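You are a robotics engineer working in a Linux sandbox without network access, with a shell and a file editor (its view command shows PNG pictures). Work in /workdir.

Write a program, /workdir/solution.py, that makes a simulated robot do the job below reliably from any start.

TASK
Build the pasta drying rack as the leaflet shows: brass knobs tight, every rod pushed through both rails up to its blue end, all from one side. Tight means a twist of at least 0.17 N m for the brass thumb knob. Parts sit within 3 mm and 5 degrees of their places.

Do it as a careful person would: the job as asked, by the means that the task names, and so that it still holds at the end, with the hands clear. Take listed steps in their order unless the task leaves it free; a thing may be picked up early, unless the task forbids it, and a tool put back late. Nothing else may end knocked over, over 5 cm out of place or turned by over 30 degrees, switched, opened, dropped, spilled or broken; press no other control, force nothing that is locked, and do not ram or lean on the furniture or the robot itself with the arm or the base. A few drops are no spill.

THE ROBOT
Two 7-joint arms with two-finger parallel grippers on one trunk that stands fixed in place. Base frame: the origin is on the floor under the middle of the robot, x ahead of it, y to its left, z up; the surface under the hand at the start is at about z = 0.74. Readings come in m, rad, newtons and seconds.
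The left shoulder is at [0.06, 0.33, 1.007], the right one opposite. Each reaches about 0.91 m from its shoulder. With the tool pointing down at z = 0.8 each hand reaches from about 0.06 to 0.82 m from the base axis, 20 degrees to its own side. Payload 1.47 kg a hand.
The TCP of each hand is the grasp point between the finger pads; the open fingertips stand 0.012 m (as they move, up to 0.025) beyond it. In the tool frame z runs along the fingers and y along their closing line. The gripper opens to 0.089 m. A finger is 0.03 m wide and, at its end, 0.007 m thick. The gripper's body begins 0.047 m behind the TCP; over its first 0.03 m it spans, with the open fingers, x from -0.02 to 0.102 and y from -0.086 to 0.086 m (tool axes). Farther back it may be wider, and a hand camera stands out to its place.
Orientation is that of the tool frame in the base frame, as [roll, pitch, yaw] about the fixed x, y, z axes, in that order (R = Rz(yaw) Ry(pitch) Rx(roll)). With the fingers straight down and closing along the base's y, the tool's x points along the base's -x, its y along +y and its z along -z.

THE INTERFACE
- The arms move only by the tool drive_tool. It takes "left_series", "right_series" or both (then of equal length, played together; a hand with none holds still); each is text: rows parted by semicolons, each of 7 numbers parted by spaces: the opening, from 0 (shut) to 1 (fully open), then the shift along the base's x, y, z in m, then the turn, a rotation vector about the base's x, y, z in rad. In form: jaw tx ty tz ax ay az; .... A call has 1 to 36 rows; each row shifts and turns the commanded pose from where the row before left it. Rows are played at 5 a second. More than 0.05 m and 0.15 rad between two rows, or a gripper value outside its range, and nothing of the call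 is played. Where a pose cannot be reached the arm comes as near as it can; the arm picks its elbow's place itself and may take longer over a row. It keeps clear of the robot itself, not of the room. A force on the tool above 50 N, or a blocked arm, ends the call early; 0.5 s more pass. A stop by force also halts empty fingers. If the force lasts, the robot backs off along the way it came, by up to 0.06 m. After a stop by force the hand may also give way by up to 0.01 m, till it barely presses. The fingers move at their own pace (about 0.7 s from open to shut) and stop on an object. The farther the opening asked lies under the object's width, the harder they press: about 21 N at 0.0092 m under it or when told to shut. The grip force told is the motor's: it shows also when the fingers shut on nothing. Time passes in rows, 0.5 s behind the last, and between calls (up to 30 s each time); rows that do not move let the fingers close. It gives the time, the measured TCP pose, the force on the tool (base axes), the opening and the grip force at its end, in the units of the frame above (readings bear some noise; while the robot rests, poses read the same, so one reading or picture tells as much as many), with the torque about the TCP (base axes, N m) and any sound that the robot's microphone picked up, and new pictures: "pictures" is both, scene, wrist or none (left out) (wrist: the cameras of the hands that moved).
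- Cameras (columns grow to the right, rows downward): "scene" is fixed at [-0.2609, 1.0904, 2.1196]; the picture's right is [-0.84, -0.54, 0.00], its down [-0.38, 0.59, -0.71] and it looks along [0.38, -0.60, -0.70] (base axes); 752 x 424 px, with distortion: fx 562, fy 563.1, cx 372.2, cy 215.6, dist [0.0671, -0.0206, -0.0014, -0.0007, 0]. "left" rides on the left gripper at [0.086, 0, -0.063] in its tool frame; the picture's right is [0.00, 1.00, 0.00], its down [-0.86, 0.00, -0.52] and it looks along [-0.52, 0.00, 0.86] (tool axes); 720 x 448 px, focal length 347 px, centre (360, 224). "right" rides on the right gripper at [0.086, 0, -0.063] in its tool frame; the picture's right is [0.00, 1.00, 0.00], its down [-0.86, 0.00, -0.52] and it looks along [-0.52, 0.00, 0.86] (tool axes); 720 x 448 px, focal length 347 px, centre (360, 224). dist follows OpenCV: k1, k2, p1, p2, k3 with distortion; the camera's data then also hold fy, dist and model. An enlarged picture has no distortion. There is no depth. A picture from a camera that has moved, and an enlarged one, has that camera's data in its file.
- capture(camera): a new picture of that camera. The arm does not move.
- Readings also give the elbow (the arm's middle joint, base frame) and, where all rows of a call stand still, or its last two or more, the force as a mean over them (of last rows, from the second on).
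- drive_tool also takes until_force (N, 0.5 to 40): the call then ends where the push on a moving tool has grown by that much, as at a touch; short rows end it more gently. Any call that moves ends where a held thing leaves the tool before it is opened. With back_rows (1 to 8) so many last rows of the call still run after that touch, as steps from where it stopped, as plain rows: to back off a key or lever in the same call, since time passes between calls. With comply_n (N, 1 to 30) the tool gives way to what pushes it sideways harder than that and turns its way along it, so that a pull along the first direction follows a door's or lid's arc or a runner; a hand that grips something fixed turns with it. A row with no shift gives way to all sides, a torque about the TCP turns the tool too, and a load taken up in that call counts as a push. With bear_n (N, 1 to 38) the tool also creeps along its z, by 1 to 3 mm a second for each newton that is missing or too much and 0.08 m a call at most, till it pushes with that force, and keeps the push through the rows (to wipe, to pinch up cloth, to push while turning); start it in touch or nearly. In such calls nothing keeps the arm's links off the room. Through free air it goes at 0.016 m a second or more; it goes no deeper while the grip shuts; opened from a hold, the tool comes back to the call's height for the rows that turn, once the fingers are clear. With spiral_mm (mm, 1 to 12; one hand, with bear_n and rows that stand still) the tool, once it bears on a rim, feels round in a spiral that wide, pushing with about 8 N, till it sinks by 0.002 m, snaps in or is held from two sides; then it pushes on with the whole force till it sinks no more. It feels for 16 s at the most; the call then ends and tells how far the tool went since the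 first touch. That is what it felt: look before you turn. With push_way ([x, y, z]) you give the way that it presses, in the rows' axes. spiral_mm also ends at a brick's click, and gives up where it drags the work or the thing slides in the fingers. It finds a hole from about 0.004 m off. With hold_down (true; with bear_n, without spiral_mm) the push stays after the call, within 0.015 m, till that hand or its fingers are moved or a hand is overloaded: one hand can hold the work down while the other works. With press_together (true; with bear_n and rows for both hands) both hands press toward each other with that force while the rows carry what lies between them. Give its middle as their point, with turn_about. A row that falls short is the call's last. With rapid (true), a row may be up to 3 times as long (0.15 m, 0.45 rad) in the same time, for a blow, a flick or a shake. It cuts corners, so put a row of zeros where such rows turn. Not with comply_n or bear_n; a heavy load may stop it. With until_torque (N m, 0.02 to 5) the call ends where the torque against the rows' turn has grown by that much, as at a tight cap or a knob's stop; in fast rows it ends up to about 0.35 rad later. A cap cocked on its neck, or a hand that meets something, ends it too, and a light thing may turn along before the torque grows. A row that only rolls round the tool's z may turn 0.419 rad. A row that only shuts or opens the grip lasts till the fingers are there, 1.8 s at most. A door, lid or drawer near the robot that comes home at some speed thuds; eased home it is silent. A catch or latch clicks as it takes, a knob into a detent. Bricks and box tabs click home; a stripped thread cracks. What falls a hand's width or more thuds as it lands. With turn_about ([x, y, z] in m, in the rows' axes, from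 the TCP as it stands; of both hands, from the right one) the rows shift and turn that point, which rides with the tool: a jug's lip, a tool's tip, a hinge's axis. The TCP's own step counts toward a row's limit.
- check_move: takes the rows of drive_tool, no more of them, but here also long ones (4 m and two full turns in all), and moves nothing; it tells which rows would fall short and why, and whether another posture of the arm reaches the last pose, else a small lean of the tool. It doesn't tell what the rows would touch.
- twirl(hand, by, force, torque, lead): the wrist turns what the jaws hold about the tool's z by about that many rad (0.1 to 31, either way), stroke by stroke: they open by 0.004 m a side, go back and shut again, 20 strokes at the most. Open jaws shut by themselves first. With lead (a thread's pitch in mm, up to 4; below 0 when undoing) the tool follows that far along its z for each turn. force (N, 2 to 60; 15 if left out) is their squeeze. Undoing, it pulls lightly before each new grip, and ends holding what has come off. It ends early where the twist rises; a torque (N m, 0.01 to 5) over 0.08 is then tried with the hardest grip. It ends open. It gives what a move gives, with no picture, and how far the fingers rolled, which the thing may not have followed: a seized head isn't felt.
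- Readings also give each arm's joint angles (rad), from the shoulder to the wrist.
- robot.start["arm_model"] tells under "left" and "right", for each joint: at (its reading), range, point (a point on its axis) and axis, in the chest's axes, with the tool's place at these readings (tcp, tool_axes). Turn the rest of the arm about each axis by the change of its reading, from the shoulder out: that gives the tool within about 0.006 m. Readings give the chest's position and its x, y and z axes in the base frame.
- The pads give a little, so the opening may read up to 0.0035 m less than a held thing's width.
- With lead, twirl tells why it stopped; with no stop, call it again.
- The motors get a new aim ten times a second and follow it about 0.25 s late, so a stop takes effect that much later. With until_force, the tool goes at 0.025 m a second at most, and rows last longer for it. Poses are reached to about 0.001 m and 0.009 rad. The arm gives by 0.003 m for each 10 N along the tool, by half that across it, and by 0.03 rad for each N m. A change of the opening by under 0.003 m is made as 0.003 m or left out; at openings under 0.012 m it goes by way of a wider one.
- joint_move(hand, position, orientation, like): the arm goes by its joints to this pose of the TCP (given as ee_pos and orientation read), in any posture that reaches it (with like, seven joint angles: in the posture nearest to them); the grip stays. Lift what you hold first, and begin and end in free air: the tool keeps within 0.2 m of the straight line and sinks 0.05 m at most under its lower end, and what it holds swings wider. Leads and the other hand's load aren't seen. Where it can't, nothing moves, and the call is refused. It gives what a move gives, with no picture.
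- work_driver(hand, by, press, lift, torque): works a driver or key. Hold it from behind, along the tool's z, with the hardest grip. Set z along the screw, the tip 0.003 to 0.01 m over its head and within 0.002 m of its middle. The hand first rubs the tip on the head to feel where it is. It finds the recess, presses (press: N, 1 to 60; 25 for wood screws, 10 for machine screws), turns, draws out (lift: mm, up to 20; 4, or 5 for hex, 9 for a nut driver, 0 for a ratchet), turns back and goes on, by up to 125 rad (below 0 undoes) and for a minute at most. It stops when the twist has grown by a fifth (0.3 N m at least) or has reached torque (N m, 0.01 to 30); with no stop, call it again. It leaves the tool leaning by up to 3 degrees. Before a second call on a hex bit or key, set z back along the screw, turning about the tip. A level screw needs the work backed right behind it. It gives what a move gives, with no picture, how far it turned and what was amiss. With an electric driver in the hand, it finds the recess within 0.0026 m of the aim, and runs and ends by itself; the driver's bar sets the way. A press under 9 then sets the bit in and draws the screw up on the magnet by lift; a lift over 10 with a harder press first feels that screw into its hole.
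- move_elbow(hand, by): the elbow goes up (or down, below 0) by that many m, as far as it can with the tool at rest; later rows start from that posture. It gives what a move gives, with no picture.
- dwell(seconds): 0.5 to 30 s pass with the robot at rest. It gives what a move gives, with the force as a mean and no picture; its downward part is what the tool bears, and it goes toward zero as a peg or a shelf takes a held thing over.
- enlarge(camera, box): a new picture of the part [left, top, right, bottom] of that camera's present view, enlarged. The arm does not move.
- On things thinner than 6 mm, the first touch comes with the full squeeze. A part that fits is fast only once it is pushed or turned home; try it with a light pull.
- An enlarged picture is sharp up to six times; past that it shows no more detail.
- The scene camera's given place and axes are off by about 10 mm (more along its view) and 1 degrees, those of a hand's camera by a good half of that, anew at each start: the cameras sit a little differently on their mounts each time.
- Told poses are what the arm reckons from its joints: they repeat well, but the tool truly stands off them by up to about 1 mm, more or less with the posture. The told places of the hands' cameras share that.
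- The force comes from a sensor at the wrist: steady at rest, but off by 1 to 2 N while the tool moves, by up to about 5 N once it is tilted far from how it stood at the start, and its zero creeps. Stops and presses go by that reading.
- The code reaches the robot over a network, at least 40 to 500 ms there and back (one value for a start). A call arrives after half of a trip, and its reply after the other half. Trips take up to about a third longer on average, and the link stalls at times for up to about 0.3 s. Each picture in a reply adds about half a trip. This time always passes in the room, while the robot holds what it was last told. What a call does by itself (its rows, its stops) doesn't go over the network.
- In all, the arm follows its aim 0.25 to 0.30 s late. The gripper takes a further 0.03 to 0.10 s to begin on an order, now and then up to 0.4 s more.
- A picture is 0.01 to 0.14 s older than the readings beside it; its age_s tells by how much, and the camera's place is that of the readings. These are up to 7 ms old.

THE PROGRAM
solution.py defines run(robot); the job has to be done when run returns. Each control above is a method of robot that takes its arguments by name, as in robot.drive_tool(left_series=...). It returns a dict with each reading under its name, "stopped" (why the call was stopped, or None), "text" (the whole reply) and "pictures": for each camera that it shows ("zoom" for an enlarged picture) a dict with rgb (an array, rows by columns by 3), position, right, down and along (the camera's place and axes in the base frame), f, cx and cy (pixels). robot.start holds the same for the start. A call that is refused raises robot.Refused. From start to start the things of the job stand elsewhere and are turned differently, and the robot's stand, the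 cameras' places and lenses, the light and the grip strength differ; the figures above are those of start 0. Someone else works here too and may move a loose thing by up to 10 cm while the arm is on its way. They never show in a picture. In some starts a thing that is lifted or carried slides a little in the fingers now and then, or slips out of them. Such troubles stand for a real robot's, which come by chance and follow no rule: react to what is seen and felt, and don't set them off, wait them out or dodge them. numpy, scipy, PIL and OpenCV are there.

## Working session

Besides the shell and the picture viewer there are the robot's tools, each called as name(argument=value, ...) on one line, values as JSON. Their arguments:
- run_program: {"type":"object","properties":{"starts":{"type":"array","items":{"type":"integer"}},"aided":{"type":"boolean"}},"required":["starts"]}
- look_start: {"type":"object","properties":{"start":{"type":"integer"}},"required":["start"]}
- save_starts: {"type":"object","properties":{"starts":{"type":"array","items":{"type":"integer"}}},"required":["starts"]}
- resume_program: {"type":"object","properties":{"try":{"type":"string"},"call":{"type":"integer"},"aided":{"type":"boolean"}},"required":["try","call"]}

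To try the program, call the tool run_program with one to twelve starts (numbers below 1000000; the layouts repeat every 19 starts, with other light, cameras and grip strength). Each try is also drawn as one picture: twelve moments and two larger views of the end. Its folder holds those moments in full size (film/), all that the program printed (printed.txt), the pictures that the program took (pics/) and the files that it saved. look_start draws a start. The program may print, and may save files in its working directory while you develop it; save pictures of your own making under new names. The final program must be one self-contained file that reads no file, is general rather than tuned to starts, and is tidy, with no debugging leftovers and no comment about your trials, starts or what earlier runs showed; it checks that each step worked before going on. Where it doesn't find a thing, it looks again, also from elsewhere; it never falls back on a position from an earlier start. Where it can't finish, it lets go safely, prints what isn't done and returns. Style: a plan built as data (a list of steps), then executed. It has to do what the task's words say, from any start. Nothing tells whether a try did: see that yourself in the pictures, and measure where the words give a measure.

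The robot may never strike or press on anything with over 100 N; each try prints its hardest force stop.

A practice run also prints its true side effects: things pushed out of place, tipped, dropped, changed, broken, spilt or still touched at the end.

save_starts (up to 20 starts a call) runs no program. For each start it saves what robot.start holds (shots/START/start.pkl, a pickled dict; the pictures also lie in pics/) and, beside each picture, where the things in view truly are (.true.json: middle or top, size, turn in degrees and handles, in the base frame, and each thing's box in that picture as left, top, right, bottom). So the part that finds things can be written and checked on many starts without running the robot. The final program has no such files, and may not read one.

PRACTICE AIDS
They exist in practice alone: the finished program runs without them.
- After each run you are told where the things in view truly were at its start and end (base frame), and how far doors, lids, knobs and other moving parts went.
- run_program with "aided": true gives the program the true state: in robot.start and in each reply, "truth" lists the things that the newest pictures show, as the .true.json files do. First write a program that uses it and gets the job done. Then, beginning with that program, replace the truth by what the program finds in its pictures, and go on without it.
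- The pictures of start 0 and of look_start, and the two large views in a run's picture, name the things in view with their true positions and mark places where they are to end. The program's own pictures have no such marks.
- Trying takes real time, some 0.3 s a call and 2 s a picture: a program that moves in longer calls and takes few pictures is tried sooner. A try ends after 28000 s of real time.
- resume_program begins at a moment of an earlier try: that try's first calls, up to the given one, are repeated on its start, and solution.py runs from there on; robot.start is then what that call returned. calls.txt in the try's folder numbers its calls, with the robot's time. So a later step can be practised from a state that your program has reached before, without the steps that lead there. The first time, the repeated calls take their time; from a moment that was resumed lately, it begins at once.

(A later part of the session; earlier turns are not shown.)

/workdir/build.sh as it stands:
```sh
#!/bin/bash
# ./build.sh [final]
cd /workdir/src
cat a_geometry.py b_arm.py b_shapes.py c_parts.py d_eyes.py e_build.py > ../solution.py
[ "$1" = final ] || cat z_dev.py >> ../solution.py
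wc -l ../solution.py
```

```bash
cd /workdir; cat runs/023_start204/out.txt; cat runs/023_start204/printed.txt; tail -15 runs/023_start204/calls.txt | cut -c1-260; cat dev/verify.py; cat /tmp/e21.txt | head -3; ls runs/023_start204
```

```text
right [0. 0. 0. 0. 0. 0.]
left [0. 0. 0. 0. 0. 0.]
=== straighten  t 0 call 0
   c2 track_rack base 0.97 [ 0.1 -0.5  0.1  0.  -0.   0.1] true [ 0.1  0.4 -0.1] tilt 0
   c2 straighten knob 0.81 [ 0.1  3.7  1.4 -0.   0.  -0. ] true [-0.4  0.3 -1.4] tilt 1
   c8 track_rack base 0.97 [ 0.   0.1  0.2  0.  -0.  -0.1] true [ 0.   0.3 -0.2] tilt 0
   c8 straighten knob 0.89 [ 0.5 -0.2  1.2  0.   0.   0. ] true [-0.8 -0.2 -1.2] tilt 0
=== finish  t 1733.5 call 8
675 1715.9 s drive_tool
676 1717.1 s drive_tool
677 1719.8 s drive_tool
678 1720.9 s drive_tool
679 1721.0 s capture
680 1721.1 s capture
681 1724.9 s drive_tool
682 1725.9 s drive_tool
683 1728.5 s drive_tool
684 1729.7 s drive_tool
685 1730.7 s drive_tool
686 1731.7 s drive_tool
687 1732.5 s drive_tool
688 1733.5 s drive_tool
689 1736.1 s drive_tool
import numpy as np,sys
def check(name,base,yaw,rails,rods,legs,knobs):
    a=np.radians(yaw+90);R=np.array([[np.cos(a),-np.sin(a)],[np.sin(a),np.cos(a)]]);loc=lambda p:(np.reshape(p,(-1,2))-base)@R
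    L=loc(legs);K=loc(knobs);Ra=loc(rails);Ro=loc(rods)
    # the base's turn is told to 1 degree only; refine it by the legs
    N=np.sign(L)*(128,85);d=np.sum(N[:,0]*L[:,1]-N[:,1]*L[:,0])/np.sum(N**2);Q=np.array([[1,-d],[d,1]]);L,K,Ra,Ro=(x@Q for x in(L,K,Ra,Ro))
    e=lambda P,N:np.linalg.norm(P-N,axis=1).max().round(1)
    near=Ra[np.argmin(Ra[:,1])]
    print(name,'legs',e(L,np.sign(L)*(128,85)),'knobs',e(K,np.sign(K)*(128,85)),'rails',e(Ra,np.sign(Ra)*(0,85)),'near rail y',near[1].round(1),'rods vs base',e(Ro,np.c_[np.round(Ro[:,0]/32)*32,np.full(7,3.5)]),'head gap',(near[1]+88.5-Ro[:,1]).round(1))
if __name__=='__main__':
  for l in open(sys.argv[1]):
    n,b,*r=l.split('|');b=np.array(b.split(),float);check(n,b[:2],b[2],*[np.array(x.split(),float) for x in r])
133|504 -7 -104|484 -88 525 75|599 -26 568 -18 537 -10 505 -3 475 5 444 13 412 21|608 -120 649 44 360 -57 401 106|608 -119 360 -57
134|437 -77 -84|428 7 446 -162|532 -64 500 -67 468 -71 437 -74 405 -78 373 -81 341 -85|555 21 574 -148 319 -176 300 -7|319 -176 574 -148
136|564 13 -91|566 98 562 -70|660 16 628 17 596 18 564 19 532 19 500 20 468 21|690 -73 694 95 434 -67 438 101|434 -66 694 95
calls.txt
film
film.png
fits.pkl
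log.pkl
out.txt
pics
printed.txt
solution.py
```

View /workdir/runs/023_start204/film.png

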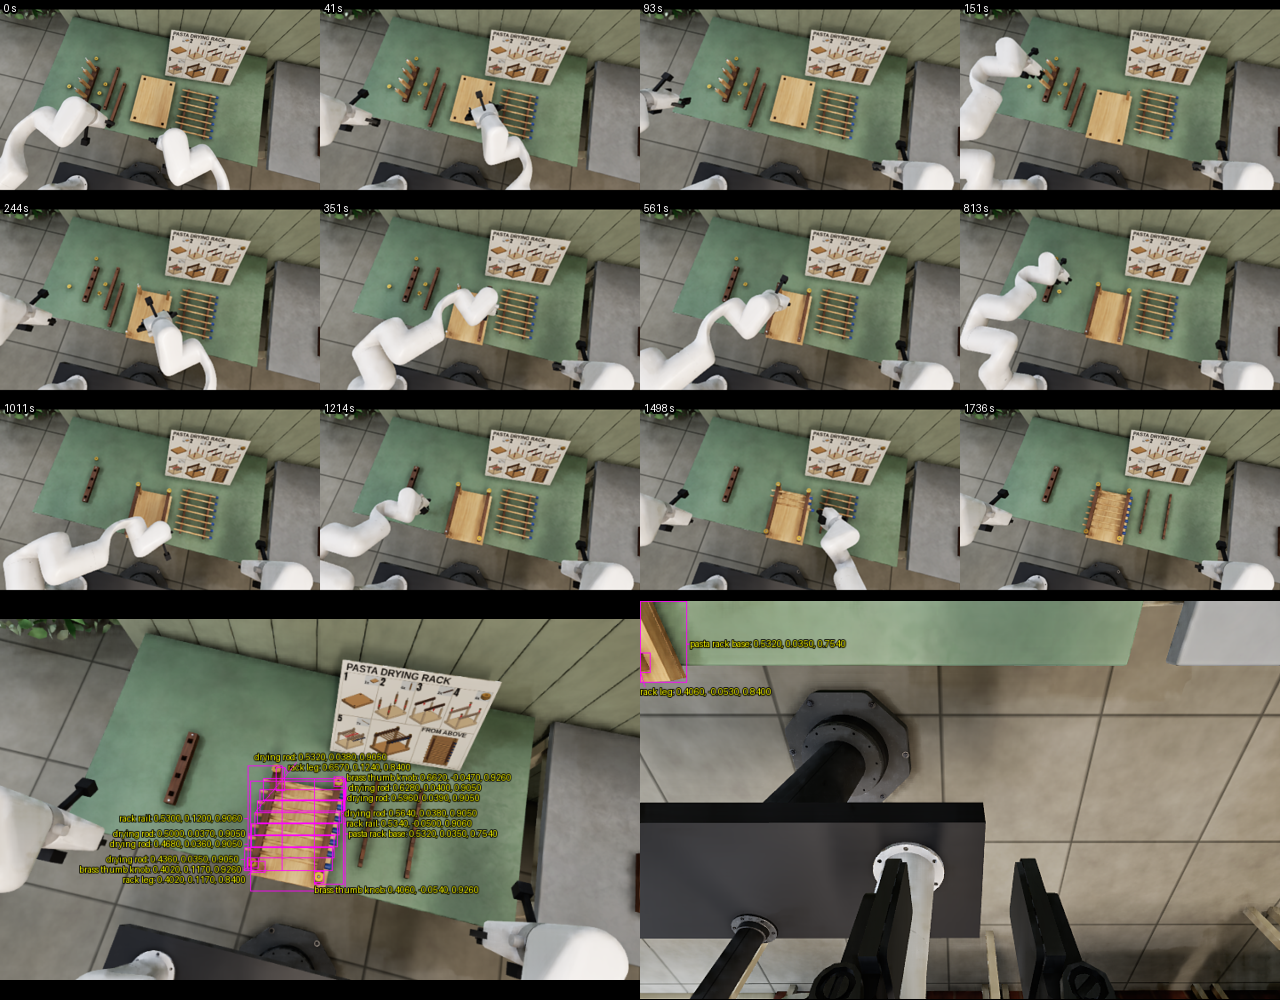

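```bash
cd /workdir; cat > /tmp/e23.txt <<E
204|532 35 -88|534 -50 530 120|628 40 596 39 564 38 532 38 500 37 468 36 436 35|657 124 406 -53 402 117|662 -47 406 -54 402 117
E
python3 dev/verify.py /tmp/e23.txt
```

```text
204 legs 1.0 knobs 0.7 rails 0.3 near rail y -85.0 rods vs base 1.4 head gap [1.  1.2 1.3 0.5 0.6 0.8 0.9]
```

resume_program(try="022_start209", call=541, aided=true)

```text
start 209: the program ran to its end; ended at 1416 s after 11 calls; force stops 0; side effects: none; picture: runs/024_start209/film.png
truly, at the start (base frame, m): pasta rack base middle [0.504, -0.007, 0.754], turned -104.0 degrees; rack leg middle [0.408, 0.395, 0.836], turned -90.0 degrees; rack leg middle [0.468, 0.395, 0.836], turned -90.0 degrees; rack leg middle [0.528, 0.395, 0.836], turned -90.0 degrees; rack leg middle [0.588, 0.395, 0.836], turned -90.0 degrees; rack rail middle [0.487, 0.182, 0.753], turned -87.0 degrees; rack rail middle [0.532, 0.248, 0.753], turned -87.0 degrees; drying rod middle [0.344, -0.287, 0.759], turned 180.0 degrees; drying rod middle [0.386, -0.287, 0.759], turned 180.0 degrees; drying rod middle [0.426, -0.287, 0.759], turned 0.0 degrees; drying rod middle [0.47, -0.287, 0.759], turned 180.0 degrees; drying rod middle [0.51, -0.287, 0.759], turned 0.0 degrees; drying rod middle [0.554, -0.287, 0.759], turned 180.0 degrees; drying rod middle [0.596, -0.287, 0.759], turned 180.0 degrees; brass thumb knob middle [0.416, 0.459, 0.747], turned -19.0 degrees; brass thumb knob middle [0.348, 0.365, 0.747], turned -41.0 degrees
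truly, at the end (base frame, m): pasta rack base middle [0.504, -0.007, 0.754], turned -104.0 degrees; rack leg middle [0.608, -0.12, 0.84], turned -106.0 degrees; rack leg middle [0.649, 0.045, 0.84], turned -106.0 degrees; rack leg middle [0.36, -0.058, 0.84], turned -106.0 degrees; rack leg middle [0.401, 0.106, 0.84], turned -106.0 degrees; rack rail middle [0.484, -0.089, 0.906], turned -104.0 degrees; rack rail middle [0.525, 0.075, 0.906], turned -104.0 degrees; drying rod middle [0.598, -0.028, 0.905], turned 166.0 degrees; drying rod middle [0.567, -0.02, 0.905], turned -14.0 degrees; drying rod middle [0.536, -0.012, 0.905], turned -14.0 degrees; drying rod middle [0.505, -0.004, 0.905], turned 166.0 degrees; drying rod middle [0.474, 0.004, 0.905], turned -14.0 degrees; drying rod middle [0.443, 0.012, 0.905], turned 166.0 degrees; drying rod middle [0.412, 0.02, 0.905], turned 166.0 degrees; brass thumb knob middle [0.607, -0.12, 0.926], turned -112.0 degrees; brass thumb knob middle [0.36, -0.058, 0.926], turned -86.0 degrees
```

```bash
cd /workdir; cat runs/024_start209/out.txt; cat > /tmp/e24.txt <<E
209|504 -7 -104|484 -89 525 75|598 -28 567 -20 536 -12 505 -4 474 4 443 12 412 20|608 -120 649 45 360 -58 401 106|607 -120 360 -58
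E
python3 dev/verify.py /tmp/e24.txt
```

```text
right [0. 0. 0. 0. 0. 0.]
left [0. 0. 0. 0. 0. 0.]
=== straighten  t 0 call 0
   c2 track_rack base 0.97 [-0.1 -0.4  0.2  0.  -0.   0.1] true [ 0.1  0.6 -0.2] tilt 0
   c2 straighten knob 0.78 [ 1.   3.1  1.3 -0.   0.  -0. ] true [-0.1 -0.1 -1.3] tilt 1
   c8 track_rack base 0.97 [ 0.  -0.   0.1  0.  -0.  -0. ] true [ 0.1  0.6 -0.1] tilt 0
   c8 straighten knob 0.81 [ 0.3  0.1  1.3 -0.   0.   0. ] true [ 0.6  1.  -1.3] tilt 0
=== finish  t 1413.0 call 8
209 legs 1.0 knobs 1.0 rails 0.7 near rail y -84.4 rods vs base 1.3 head gap [1.8 1.5 1.2 0.9 0.7 0.4 0.1]
```

resume_program(try="022_start141", call=628, aided=true)

```text
start 141: the program ran to its end; ended at 1685 s after 11 calls; force stops 0; side effects: none; picture: runs/025_start141/film.png
truly, at the start (base frame, m): pasta rack base middle [0.627, -0.106, 0.754], turned -97.0 degrees; rack leg middle [0.558, 0.295, 0.836], turned -90.0 degrees; rack leg middle [0.618, 0.295, 0.836], turned -90.0 degrees; rack leg middle [0.678, 0.295, 0.836], turned -90.0 degrees; rack leg middle [0.738, 0.295, 0.836], turned -90.0 degrees; rack rail middle [0.562, 0.066, 0.753], turned -95.0 degrees; rack rail middle [0.572, 0.172, 0.753], turned -72.0 degrees; drying rod middle [0.494, -0.387, 0.759], turned 180.0 degrees; drying rod middle [0.536, -0.387, 0.759], turned 180.0 degrees; drying rod middle [0.576, -0.387, 0.759], turned 0.0 degrees; drying rod middle [0.62, -0.387, 0.759], turned 180.0 degrees; drying rod middle [0.66, -0.387, 0.759], turned 0.0 degrees; drying rod middle [0.704, -0.387, 0.759], turned 180.0 degrees; drying rod middle [0.746, -0.387, 0.759], turned 180.0 degrees; brass thumb knob middle [0.851, 0.277, 0.747], turned -64.0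 degrees; brass thumb knob middle [0.448, 0.319, 0.747], turned -94.0 degrees
truly, at the end (base frame, m): pasta rack base middle [0.525, -0.105, 0.754], turned -97.0 degrees; rack leg middle [0.641, -0.205, 0.84], turned -99.0 degrees; rack leg middle [0.662, -0.037, 0.84], turned -100.0 degrees; rack leg middle [0.388, -0.174, 0.84], turned 171.0 degrees; rack leg middle [0.408, -0.005, 0.84], turned -99.0 degrees; rack rail middle [0.515, -0.189, 0.906], turned -97.0 degrees; rack rail middle [0.536, -0.022, 0.906], turned -97.0 degrees; drying rod middle [0.621, -0.113, 0.905], turned 173.0 degrees; drying rod middle [0.589, -0.11, 0.905], turned 173.0 degrees; drying rod middle [0.557, -0.106, 0.905], turned -7.0 degrees; drying rod middle [0.525, -0.102, 0.905], turned 173.0 degrees; drying rod middle [0.494, -0.098, 0.905], turned -7.0 degrees; drying rod middle [0.462, -0.094, 0.905], turned 173.0 degrees; drying rod middle [0.43, -0.091, 0.905], turned 173.0 degrees; brass thumb knob middle [0.408, -0.005, 0.926], turned -107.0 degrees; brass thumb knob middle [0.662, -0.037, 0.926], turned -113.0 degrees
```

```bash
cd /workdir; cat runs/025_start141/out.txt; cat > /tmp/e25.txt <<E
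141|525 -105 -97|515 -189 536 -22|621 -113 589 -110 557 -106 525 -102 494 -98 462 -94 430 -91|641 -205 662 -37 388 -174 408 -5|408 -5 662 -37
E
python3 dev/verify.py /tmp/e25.txt; ./build.sh final; awk 'length>120' solution.py | wc -l; wc -l solution.py; diff solution.py versions/final_a.py
```

```text
right [0. 0. 0. 0. 0. 0.]
left [0. 0. 0. 0. 0. 0.]
=== straighten  t 0 call 0
   c2 track_rack base 0.98 [ 0.  -0.   0.   0.   0.   0.2] true [-0.7  1.  -0. ] tilt 0
   c2 straighten knob 0.85 [ 0.4  3.3  1.5 -0.   0.  -0. ] true -
   c8 track_rack base 0.97 [ 0.   0.1 -0.   0.   0.   0.1] true [-0.8  0.9  0. ] tilt 0
   c8 straighten knob 0.86 [-0.2  0.7  1.1  0.   0.  -0. ] true -
=== finish  t 1681.8 call 8
141 legs 0.8 knobs 0.8 rails 1.5 near rail y -84.6 rods vs base 1.2 head gap [0.1 1.  1.  0.9 0.8 0.7 1.7]
1581 ../solution.py
0
1581 solution.py
1502,1522d1501
<     def straighten(self):
<         """Pressing the rods may tip the rail at their heads, as its legs have play; a pinch on a knob rights it."""
<         arm, job = self.arms["right"], (KNOB, (-1, -1))
<         straddle = seat(*job) @ turn(z=180) @ rim_pinch(-0.011, 0)
<         for _ in range(3):
<             arm.opening = 0.04
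<             self.travel(self.use(arm), LIFT @ self.base @ straddle)
<             views = [arm.look()]
<             tracked = self.track_rack(views) > TRACKED
<             upright = self.base @ seat(*job)
<             motion, share = fit([Thing(KNOB, upright)], views, self.rack(job), (2, 2, 1, 0.1, 0.1, 0.2))
<             if not tracked or share < FOUND:
<                 raise Mishap("the rack is not where it was")
<             if abs(origin(inverse(upright) @ motion @ upright)[1]) < 0.0015:
<                 return
<             if arm.feel([self.base @ straddle], 6):
<                 raise Mishap("the fingers met the knob")
<             arm.set_fingers(0)
<             self.release(arm, 0.04)
<         raise Mishap("the rack leans")
< 
1569d1547
<     ("straighten the rack", Builder.straighten),
```

```bash
cd /workdir; cp solution.py versions/final_b.py; sed -n 1,420p solution.py
```

```text
"""Builds the pasta drying rack: legs, rails, brass knobs and rods, in the leaflet's order.

The hands' cameras are first calibrated on the base. Parts are spotted by colour and located by fitting the edges
of their known shapes to the pictures. Each part is measured again in the fingers before its seat, pushed home by
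feel and checked. After a mishap the hands let go, the table is surveyed anew and the step is repeated.
The steps are listed in PLAN, at the end of the file.

All poses are 4 x 4 matrices in the robot's base frame, lengths are in metres and angles in degrees.
"""
from contextlib import suppress
from dataclasses import dataclass
from functools import cache, cached_property, partial
from itertools import product

import cv2
import numpy as np
from scipy.spatial.transform import Rotation


# ---------------------------------------------------------------- poses

def frame(rotation, origin=(0, 0, 0)):
    pose = np.eye(4)
    pose[:3, :3], pose[:3, 3] = rotation, origin
    return pose


def shift(x=0.0, y=0.0, z=0.0):
    return frame(np.eye(3), (x, y, z))


def turn(x=0.0, y=0.0, z=0.0):
    return frame(cv2.Rodrigues(np.radians([x, y, z]))[0])


def nudge(six):
    """A small motion: a shift in millimetres and a rotation vector in degrees."""
    return shift(*np.asarray(six[:3]) / 1000) @ turn(*six[3:6])


def inverse(pose):
    return frame(pose[:3, :3].T, -pose[:3, :3].T @ pose[:3, 3])


def place(pose, points):
    return np.asarray(points, float) @ pose[:3, :3].T + pose[:3, 3]


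def origin(pose):
    return pose[:3, 3]


def heading(pose):
    return np.degrees(np.arctan2(pose[1, 0], pose[0, 0]))


def rotation_vector(pose):
    return Rotation.from_matrix(pose[:3, :3]).as_rotvec()


def distance(a, b):
    return np.linalg.norm(origin(a) - origin(b))


def angle(a, b):
    return np.degrees(np.linalg.norm(rotation_vector(inverse(a) @ b)))


def wrap(degrees):
    return (degrees + 180) % 360 - 180


def unit(vectors):
    return vectors / np.maximum(np.linalg.norm(vectors, axis=-1, keepdims=True), 1e-12)


def raised(pose, height):
    return shift(z=height - pose[2, 3]) @ pose


FINGERS_DOWN = turn(y=180)


def tool_pose(position, yaw, tilt=0.0):
    """Fingers down, the camera's side facing yaw + 180; a positive tilt swings the fingers toward that side."""
    return shift(*position) @ turn(z=yaw) @ turn(y=tilt) @ FINGERS_DOWN


def split_pose(pose):
    """A tool pose as position, lean from the vertical (a level rotation vector) and yaw."""
    axis = np.cross((0, 0, -1), pose[:3, 2])
    lean = unit(axis) * np.degrees(np.arctan2(np.linalg.norm(axis), -pose[2, 2]))
    return origin(pose), lean, heading(turn(*-lean) @ pose @ FINGERS_DOWN)


class Mishap(Exception):
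    """A step did not go as it should; the step is tried again."""


class Slip(Mishap):
    """A part has left the fingers."""


class Lack(Mishap):
    """No part of the kind that is needed has been found."""

# ---------------------------------------------------------------- arms

FULL_OPENING = 0.0889
CAMERA_MOUNT = shift(0.086, 0, -0.063) @ turn(y=-31.2) @ turn(z=90)
FINGERTIP = 0.0235      # beyond the TCP, with the fingers nearly shut
TOUCH = 4.5             # N
WRIST_LENGTH, WRIST_OFFSET = 0.247, 0.076
EASY_STRETCH, GOOD_STRETCH, FULL_STRETCH = 0.60, 0.628, 0.643     # from the shoulder to the wrist
EASY_FOLD, FULL_FOLD = 0.22, 0.16
WORKING_POSTURE = [0.3, 0.0, 0.0, 1.8, 0.0, 1.5, 0.3]


class Arm:
    """One arm: keeps track of the commanded pose, turns poses into rows and takes pictures."""

    def __init__(self, robot, side):
        self.robot, self.side = robot, side
        self.sign = 1 if side == "left" else -1
        self.shoulder = np.array([0.06, 0.33 * self.sign, robot.start["chest position"][2]])
        self.rest = tool_pose((0.36, 0.42 * self.sign, 1.09), 180)
        self.reply = robot.start
        self.mount = self.told_mount(robot.start["pictures"][side])
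        self.correction = np.eye(4)     # from the camera's told pose to its true one
        self.table_chroma = None
        self.offsets = []
        self.first_view = self.view_from(robot.start["pictures"][side])
        self.aim = self.pose()
        self.opening = self.reading("finger_gap")
        self.load = None        # the thing in the fingers, in the tool frame

    def reading(self, name):
        return np.array(self.reply[f"{self.side}_{name}"])

    def read_pose(self):
        return frame(Rotation.from_euler("xyz", self.reading("orientation")).as_matrix(), self.reading("ee_pos"))

    def pose(self):
        """The measured tool pose, freed of the readings' steady offset from the camera's data."""
        offset, read = np.median(self.offsets[-15:], axis=0), self.read_pose()
        return frame(Rotation.from_rotvec(offset[3:]).as_matrix() @ read[:3, :3], origin(read) + offset[:3])

    def told_mount(self, picture):
        """Where the camera's data put it on the hand; that may be ahead of its usual place or behind it."""
        ahead = (picture["position"] - origin(self.read_pose() @ CAMERA_MOUNT)) @ picture["along"]
        return CAMERA_MOUNT @ shift(z=ahead if abs(ahead) > 0.002 else 0)

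    def winding(self):
        """How far the shoulder or the forearm has wandered from the working posture, in radians."""
        return np.abs(self.reading("joint angles")[[0, 4]]).max()

    def carried(self):
        return [Thing(self.load.part, self.pose() @ self.load.pose)] if self.load else []

    def view_from(self, picture):
        view, read = View(picture, self), self.read_pose()
        self.offsets.append(np.r_[origin(view.tool) - origin(read), rotation_vector(view.tool @ inverse(read))])
        return view

    # What the arm can reach.

    def bearing(self, position):
        x, y, _ = position - self.shoulder
        return np.degrees(np.arctan2(y, x))

    def facing(self, position, roll, tilt=0.0):
        return tool_pose(position, self.bearing(position) + 180 + roll, tilt)

    def roll(self, pose):
        """How far the last joint stands from the middle of its range."""
        position, _, yaw = split_pose(pose)
        return wrap(yaw - self.bearing(position) - 180)

    def wrist(self, pose):
        flange = place(pose, (0, 0, -WRIST_LENGTH))
        inward = self.shoulder - flange
        return flange + WRIST_OFFSET * unit(inward - (inward @ pose[:3, 2]) * pose[:3, 2])

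    def stretch(self, pose):
        return np.linalg.norm(self.wrist(pose) - self.shoulder)

    def effort(self, pose):
        stretch = self.stretch(pose)
        if not FULL_FOLD < stretch < FULL_STRETCH or pose[2, 2] > 0.1 or abs(roll := self.roll(pose)) > 150:
            return np.inf
        strain = max(0, stretch - EASY_STRETCH, (EASY_FOLD - stretch) / 2)
        return (strain / 0.022) ** 2 + 0.5 * (roll / 90) ** 4 + stretch / 3

    def within_reach(self, pose):
        """The pose, moved toward the shoulder or away from it as far as is needed."""
        for _ in range(100):
            way = np.sign(np.clip(self.stretch(pose), FULL_FOLD, GOOD_STRETCH) - self.stretch(pose))
            if not way:
                break
            pose = shift(*unit((origin(pose) - self.shoulder) * (1, 1, 0)) * 0.004 * way) @ pose
        return pose

    def body(self, poses, opening):
        """The middles and radii of the spheres that stand for hand, load and wrist at each of these poses."""
        spheres = np.vstack([hand_spheres(round(float(opening), 3)), *([part_spheres(self.load)] if self.load else [])])
        points = [np.vstack([place(pose, spheres[:, :3]), self.wrist(pose)]) for pose in poses]
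        return np.array(points), np.r_[spheres[:, 3], 0.065]

    # Moving.

    def between(self, start, goal, step=0.048):
        """Poses from start to goal, one a row, that keep the last joint within its range."""
        (p0, lean0, _), (p1, lean1, _) = split_pose(start), split_pose(goal)
        yaw0, yaw1 = (self.bearing(origin(end)) + 180 + self.roll(end) for end in (start, goal))
        swing = np.hypot(yaw1 - yaw0, np.linalg.norm(lean1 - lean0))
        count = int(max(np.linalg.norm(p1 - p0) / step, swing / 7.5)) + 1
        return [shift(*p0 + s * (p1 - p0)) @ turn(*lean0 + s * (lean1 - lean0))
                @ tool_pose((0, 0, 0), yaw0 + s * (yaw1 - yaw0)) for s in np.arange(1, count + 1) / count]

    def along(self, route, step):
        return [pose for ends in zip(route, route[1:]) for pose in self.between(*ends, step)]

    def take(self, reply, touch=False):
        """Takes in the reply to a move; tells whether an expected touch ended it."""
        self.reply = reply
        stopped = reply.get("stopped")
        if stopped or "out of reach" in reply["text"]:
            self.aim = self.pose()
        if self.load and self.reading("finger_gap") < 0.003 or "left the tool" in str(stopped):
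            raise Slip("the part slipped out of the fingers")
        if "out of reach" in reply["text"]:
            raise Mishap(f"the {self.side} hand can't reach its aim")
        if stopped and not touch:
            raise Mishap(f"the {self.side} hand was stopped: {stopped}")
        return bool(stopped)

    def play(self, poses, openings=None, pictures="none", **options):
        """Plays one row for each pose; tells whether a touch ended the move."""
        openings, touch = openings or [self.opening] * len(poses), bool(options)
        for first in range(0, len(poses), 36):
            rows = []
            for pose, self.opening in zip(poses[first:first + 36], openings[first:]):
                step = np.round(origin(pose) - origin(self.aim), 4)
                twist = np.round(rotation_vector(pose @ inverse(self.aim)), 3)
                self.aim = frame((turn(*np.degrees(twist)) @ self.aim)[:3, :3], origin(self.aim) + step)
                rows.append(" ".join(f"{v:.4f}" for v in (min(1, self.opening / FULL_OPENING), *step, *twist)))
            options[f"{self.side}_series"] = "; ".join(rows)
            reply = self.robot.drive_tool(pictures=pictures if first + 36 >= len(poses) else "none", **options)
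            if self.take(reply, touch):
                return True
        return False

    def go(self, *route, step=0.048):
        poses, start = [], self.aim
        for goal in route:
            poses += self.between(start, goal, step) + [goal]
            start = goal
        self.play(poses[:-1])

    def feel(self, route, force):
        """Moves slowly along the route; tells whether it met that force on the way."""
        return self.play(self.along([self.aim, *route], 0.025), until_force=force)

    def push(self, pose, way, start, end):
        """Moves from start to end before the pose, slowly near both, till a touch; gives how far short it stays."""
        shorts = [short for i, short in enumerate(np.linspace(start, end, 2 + int((start - end) / 0.002)))
                  if short > start - 0.011 or short < end + 0.028 or i % 10 == 0]
        self.feel([shift(*-short * way) @ pose for short in shorts], TOUCH)
        return (origin(pose) - origin(self.pose())) @ way

    def feel_for_hole(self):
        self.play([self.aim] * 2, bear_n=8, spiral_mm=4, push_way=[0, 0, -1])
        self.aim = self.pose()

    def back_off(self, length):
        self.go(self.within_reach(self.aim @ shift(z=-length)), step=0.025)

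    def twirl(self, radians, torque):
        """Turns what lies between the fingers; tells whether it met that torque."""
        self.reply = self.robot.twirl(hand=self.side, by=radians, force=20, torque=torque, lead=THREAD_PITCH * 1000)
        self.aim, self.opening = self.pose(), self.reading("finger_gap")
        return "torque" in str(self.reply["stopped"])

    def set_fingers(self, opening):
        self.play([self.aim], [opening])

    def take_posture(self, pose):
        offset = np.median(self.offsets[-15:], axis=0)
        rotation = Rotation.from_rotvec(-offset[3:]) * Rotation.from_matrix(pose[:3, :3])
        reply = self.robot.joint_move(hand=self.side, position=list(origin(pose) - offset[:3]),
                                      orientation=list(rotation.as_euler("xyz")), like=WORKING_POSTURE)
        self.aim = pose
        self.take(reply)

    # Looking.

    def look(self):
        self.play([self.aim] * 2, pictures="wrist")
        return self.view_from(self.reply["pictures"][self.side])

    def zoom(self, view, points, margin=12):
        """An enlarged picture of the part of the present view that shows these points."""
        pixels = view.project(points)
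        half = np.maximum(np.ptp(pixels, axis=0) / 2 + margin, 40)
        middle = (pixels.min(axis=0) + pixels.max(axis=0)) / 2
        low, high = np.clip(middle - half, 0, view.size - 60), np.clip(middle + half, 60, view.size)
        reply = self.robot.enlarge(camera=self.side, box=[int(v) for v in (*low, *high)])
        return View(reply["pictures"]["zoom"], self)

    def viewpoint(self, target, reach, attitude, row=170):
        """The tool pose, turned like attitude, that shows the target from that far in that row of the picture."""
        rotation = frame(attitude[:3, :3])
        seen_at = place(rotation @ self.mount @ self.correction, unit(np.array([0, row - 224, 347.0])) * reach)
        return self.within_reach(shift(*np.asarray(target) - seen_at) @ rotation)



# ---------------------------------------------------------------- shapes

CUBE = np.array(list(product((-1, 1), repeat=3)))


class Solid:
    """A box or, with more sides, a cylinder about the given axis that fills that box."""

    def __init__(self, middle, size, axis=2, sides=4):
        self.middle, self.half, self.sharp = np.array(middle, float), np.array(size) / 2, sides == 4
        self.along, first, second = np.roll(np.eye(3), -axis, axis=0)
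        angles = np.arange(sides) * 2 * np.pi / sides
        self.normals = np.outer(np.cos(angles), first) + np.outer(np.sin(angles), second)
        self.slabs = np.vstack([self.along, self.normals[:sides // 2]])

    def edges(self):
        """Points along the edges: position, direction, the normals of the two faces, and whether the edge is sharp."""
        end, lines = self.along * self.half, []
        pairs = self.normals + np.roll(self.normals, 1, axis=0)
        corners = self.half * (pairs if self.sharp else unit(pairs))
        for i, normal in enumerate(self.normals):
            corner, following = corners[i], corners[(i + 1) % len(corners)]
            lines += [(corner - end, corner + end, self.normals[i - 1], normal)]
            lines += [(corner + s * end, following + s * end, s * self.along, normal) for s in (-1, 1)]
        rows = []
        for a, b, one, other in lines:
            count = 1 + int(min(np.linalg.norm(b - a) / 0.0035, 6 + np.linalg.norm(b - a) / 0.008))
            rows += [(*self.middle + a + (b - a) * (i + 1) / (count + 1), *unit(b - a), *one, *other, self.sharp)
                     for i in range(count)]
        return np.array(rows)

    def blocks(self, eye, points, margin):
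        """Which sight lines from the eye to the points pass through it, grown by the margin."""
        half = np.linalg.norm(self.slabs * self.half, axis=1) + margin
        start, way = self.slabs @ (eye - self.middle), (points - eye) @ self.slabs.T + 1e-9
        low, high = (-half - start) / way, (half - start) / way
        enters, leaves = np.minimum(low, high).max(axis=-1), np.maximum(low, high).min(axis=-1)
        return (enters < np.minimum(leaves, 1)) & (leaves > 0)

    def gap(self, points):
        return np.linalg.norm(np.maximum(np.abs(points - self.middle) - self.half, 0), axis=-1)


def cylinder(start, end, diameter, axis=2):
    along = np.eye(3)[axis]
    size = along * (end - start) + (1 - along) * diameter
    return Solid(along * (start + end) / 2, size, axis, sides=24 if diameter > 0.008 else 12)


def ring(middle, normal, diameter, count=10):
    """A circle on a face, in the form of Solid.edges."""
    angles = np.arange(count) * 2 * np.pi / count
    outward = np.outer(np.cos(angles), np.roll(normal, 1)) + np.outer(np.sin(angles), np.roll(normal, 2))
    return np.array([(*middle + way * diameter / 2, *np.cross(normal, way), *normal, *normal, True) for way in outward])


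def stripe(start, end, normal, count=4):
    """A straight edge on a face, in the form of Solid.edges."""
    points = np.linspace(start, end, count + 2)[1:-1]
    return np.array([(*point, *unit(np.subtract(end, start)), *normal, *normal, True) for point in points])


def square(middle, side):
    corners = middle + side / 2 * np.array([(1, 1, 0), (1, -1, 0), (-1, -1, 0), (-1, 1, 0)])
    return np.vstack([stripe(corners[i - 1], corners[i], (0, 0, 1)) for i in range(4)])

# ---------------------------------------------------------------- the parts

def pinch(x, z, tilt, yaw=0):
    """The pose of a tilted tool with the lowest corner of its nearly shut fingers at (x, 0, z)."""
    return tool_pose((x, 0, z), yaw, tilt) @ shift(x=np.copysign(0.015, tilt), z=-FINGERTIP)


def rim_pinch(z, tilt):
    """The more a hand leans, the nearer to the low corner of its fingertips it holds a knob."""
    return pinch(np.copysign(max(0.006, 0.015 - 0.0004 * abs(tilt)) - 0.004 * (abs(tilt) > 50), tilt), z, tilt)


# Colours as lowest hue, highest hue, least saturation and deepest crease of shadow.
GREEN, BRASS, BLUE = (-170, -108, 0.1, 9), (-105, -68, 0.36, 9), (70, 170, 0.3, 9)
PALE_WOOD, LIT_WOOD, RED_WOOD = (-100, -46, 0.16, 9), (-100, -46, 0.16, 0.08), (-46, -5, 0.2, 9)


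@dataclass(eq=False)
class Grasp:
    pose: np.ndarray            # of the tool, in the part's frame
    width: float
    cost: float
    mounts: bool = True         # or serves only to lay the part down another way


@dataclass(eq=False, repr=False)
class Part:
    name: str
    solids: list
    marks: list = ()
    count: int = 1
    rests: list = ()            # (patches seen from above: colour, height, x, length, width; poses that look so)
    grasps: list = ()
    turns: list = ()            # turns under which it looks the same
    standoff: float = 0.04      # from where the hand looks at it to where it grips
    slide: tuple = ()           # how it may shift in the fingers: level and down in mm, and its pitch
    tip: tuple = (0, 0, 0)      # the end that goes ahead
```

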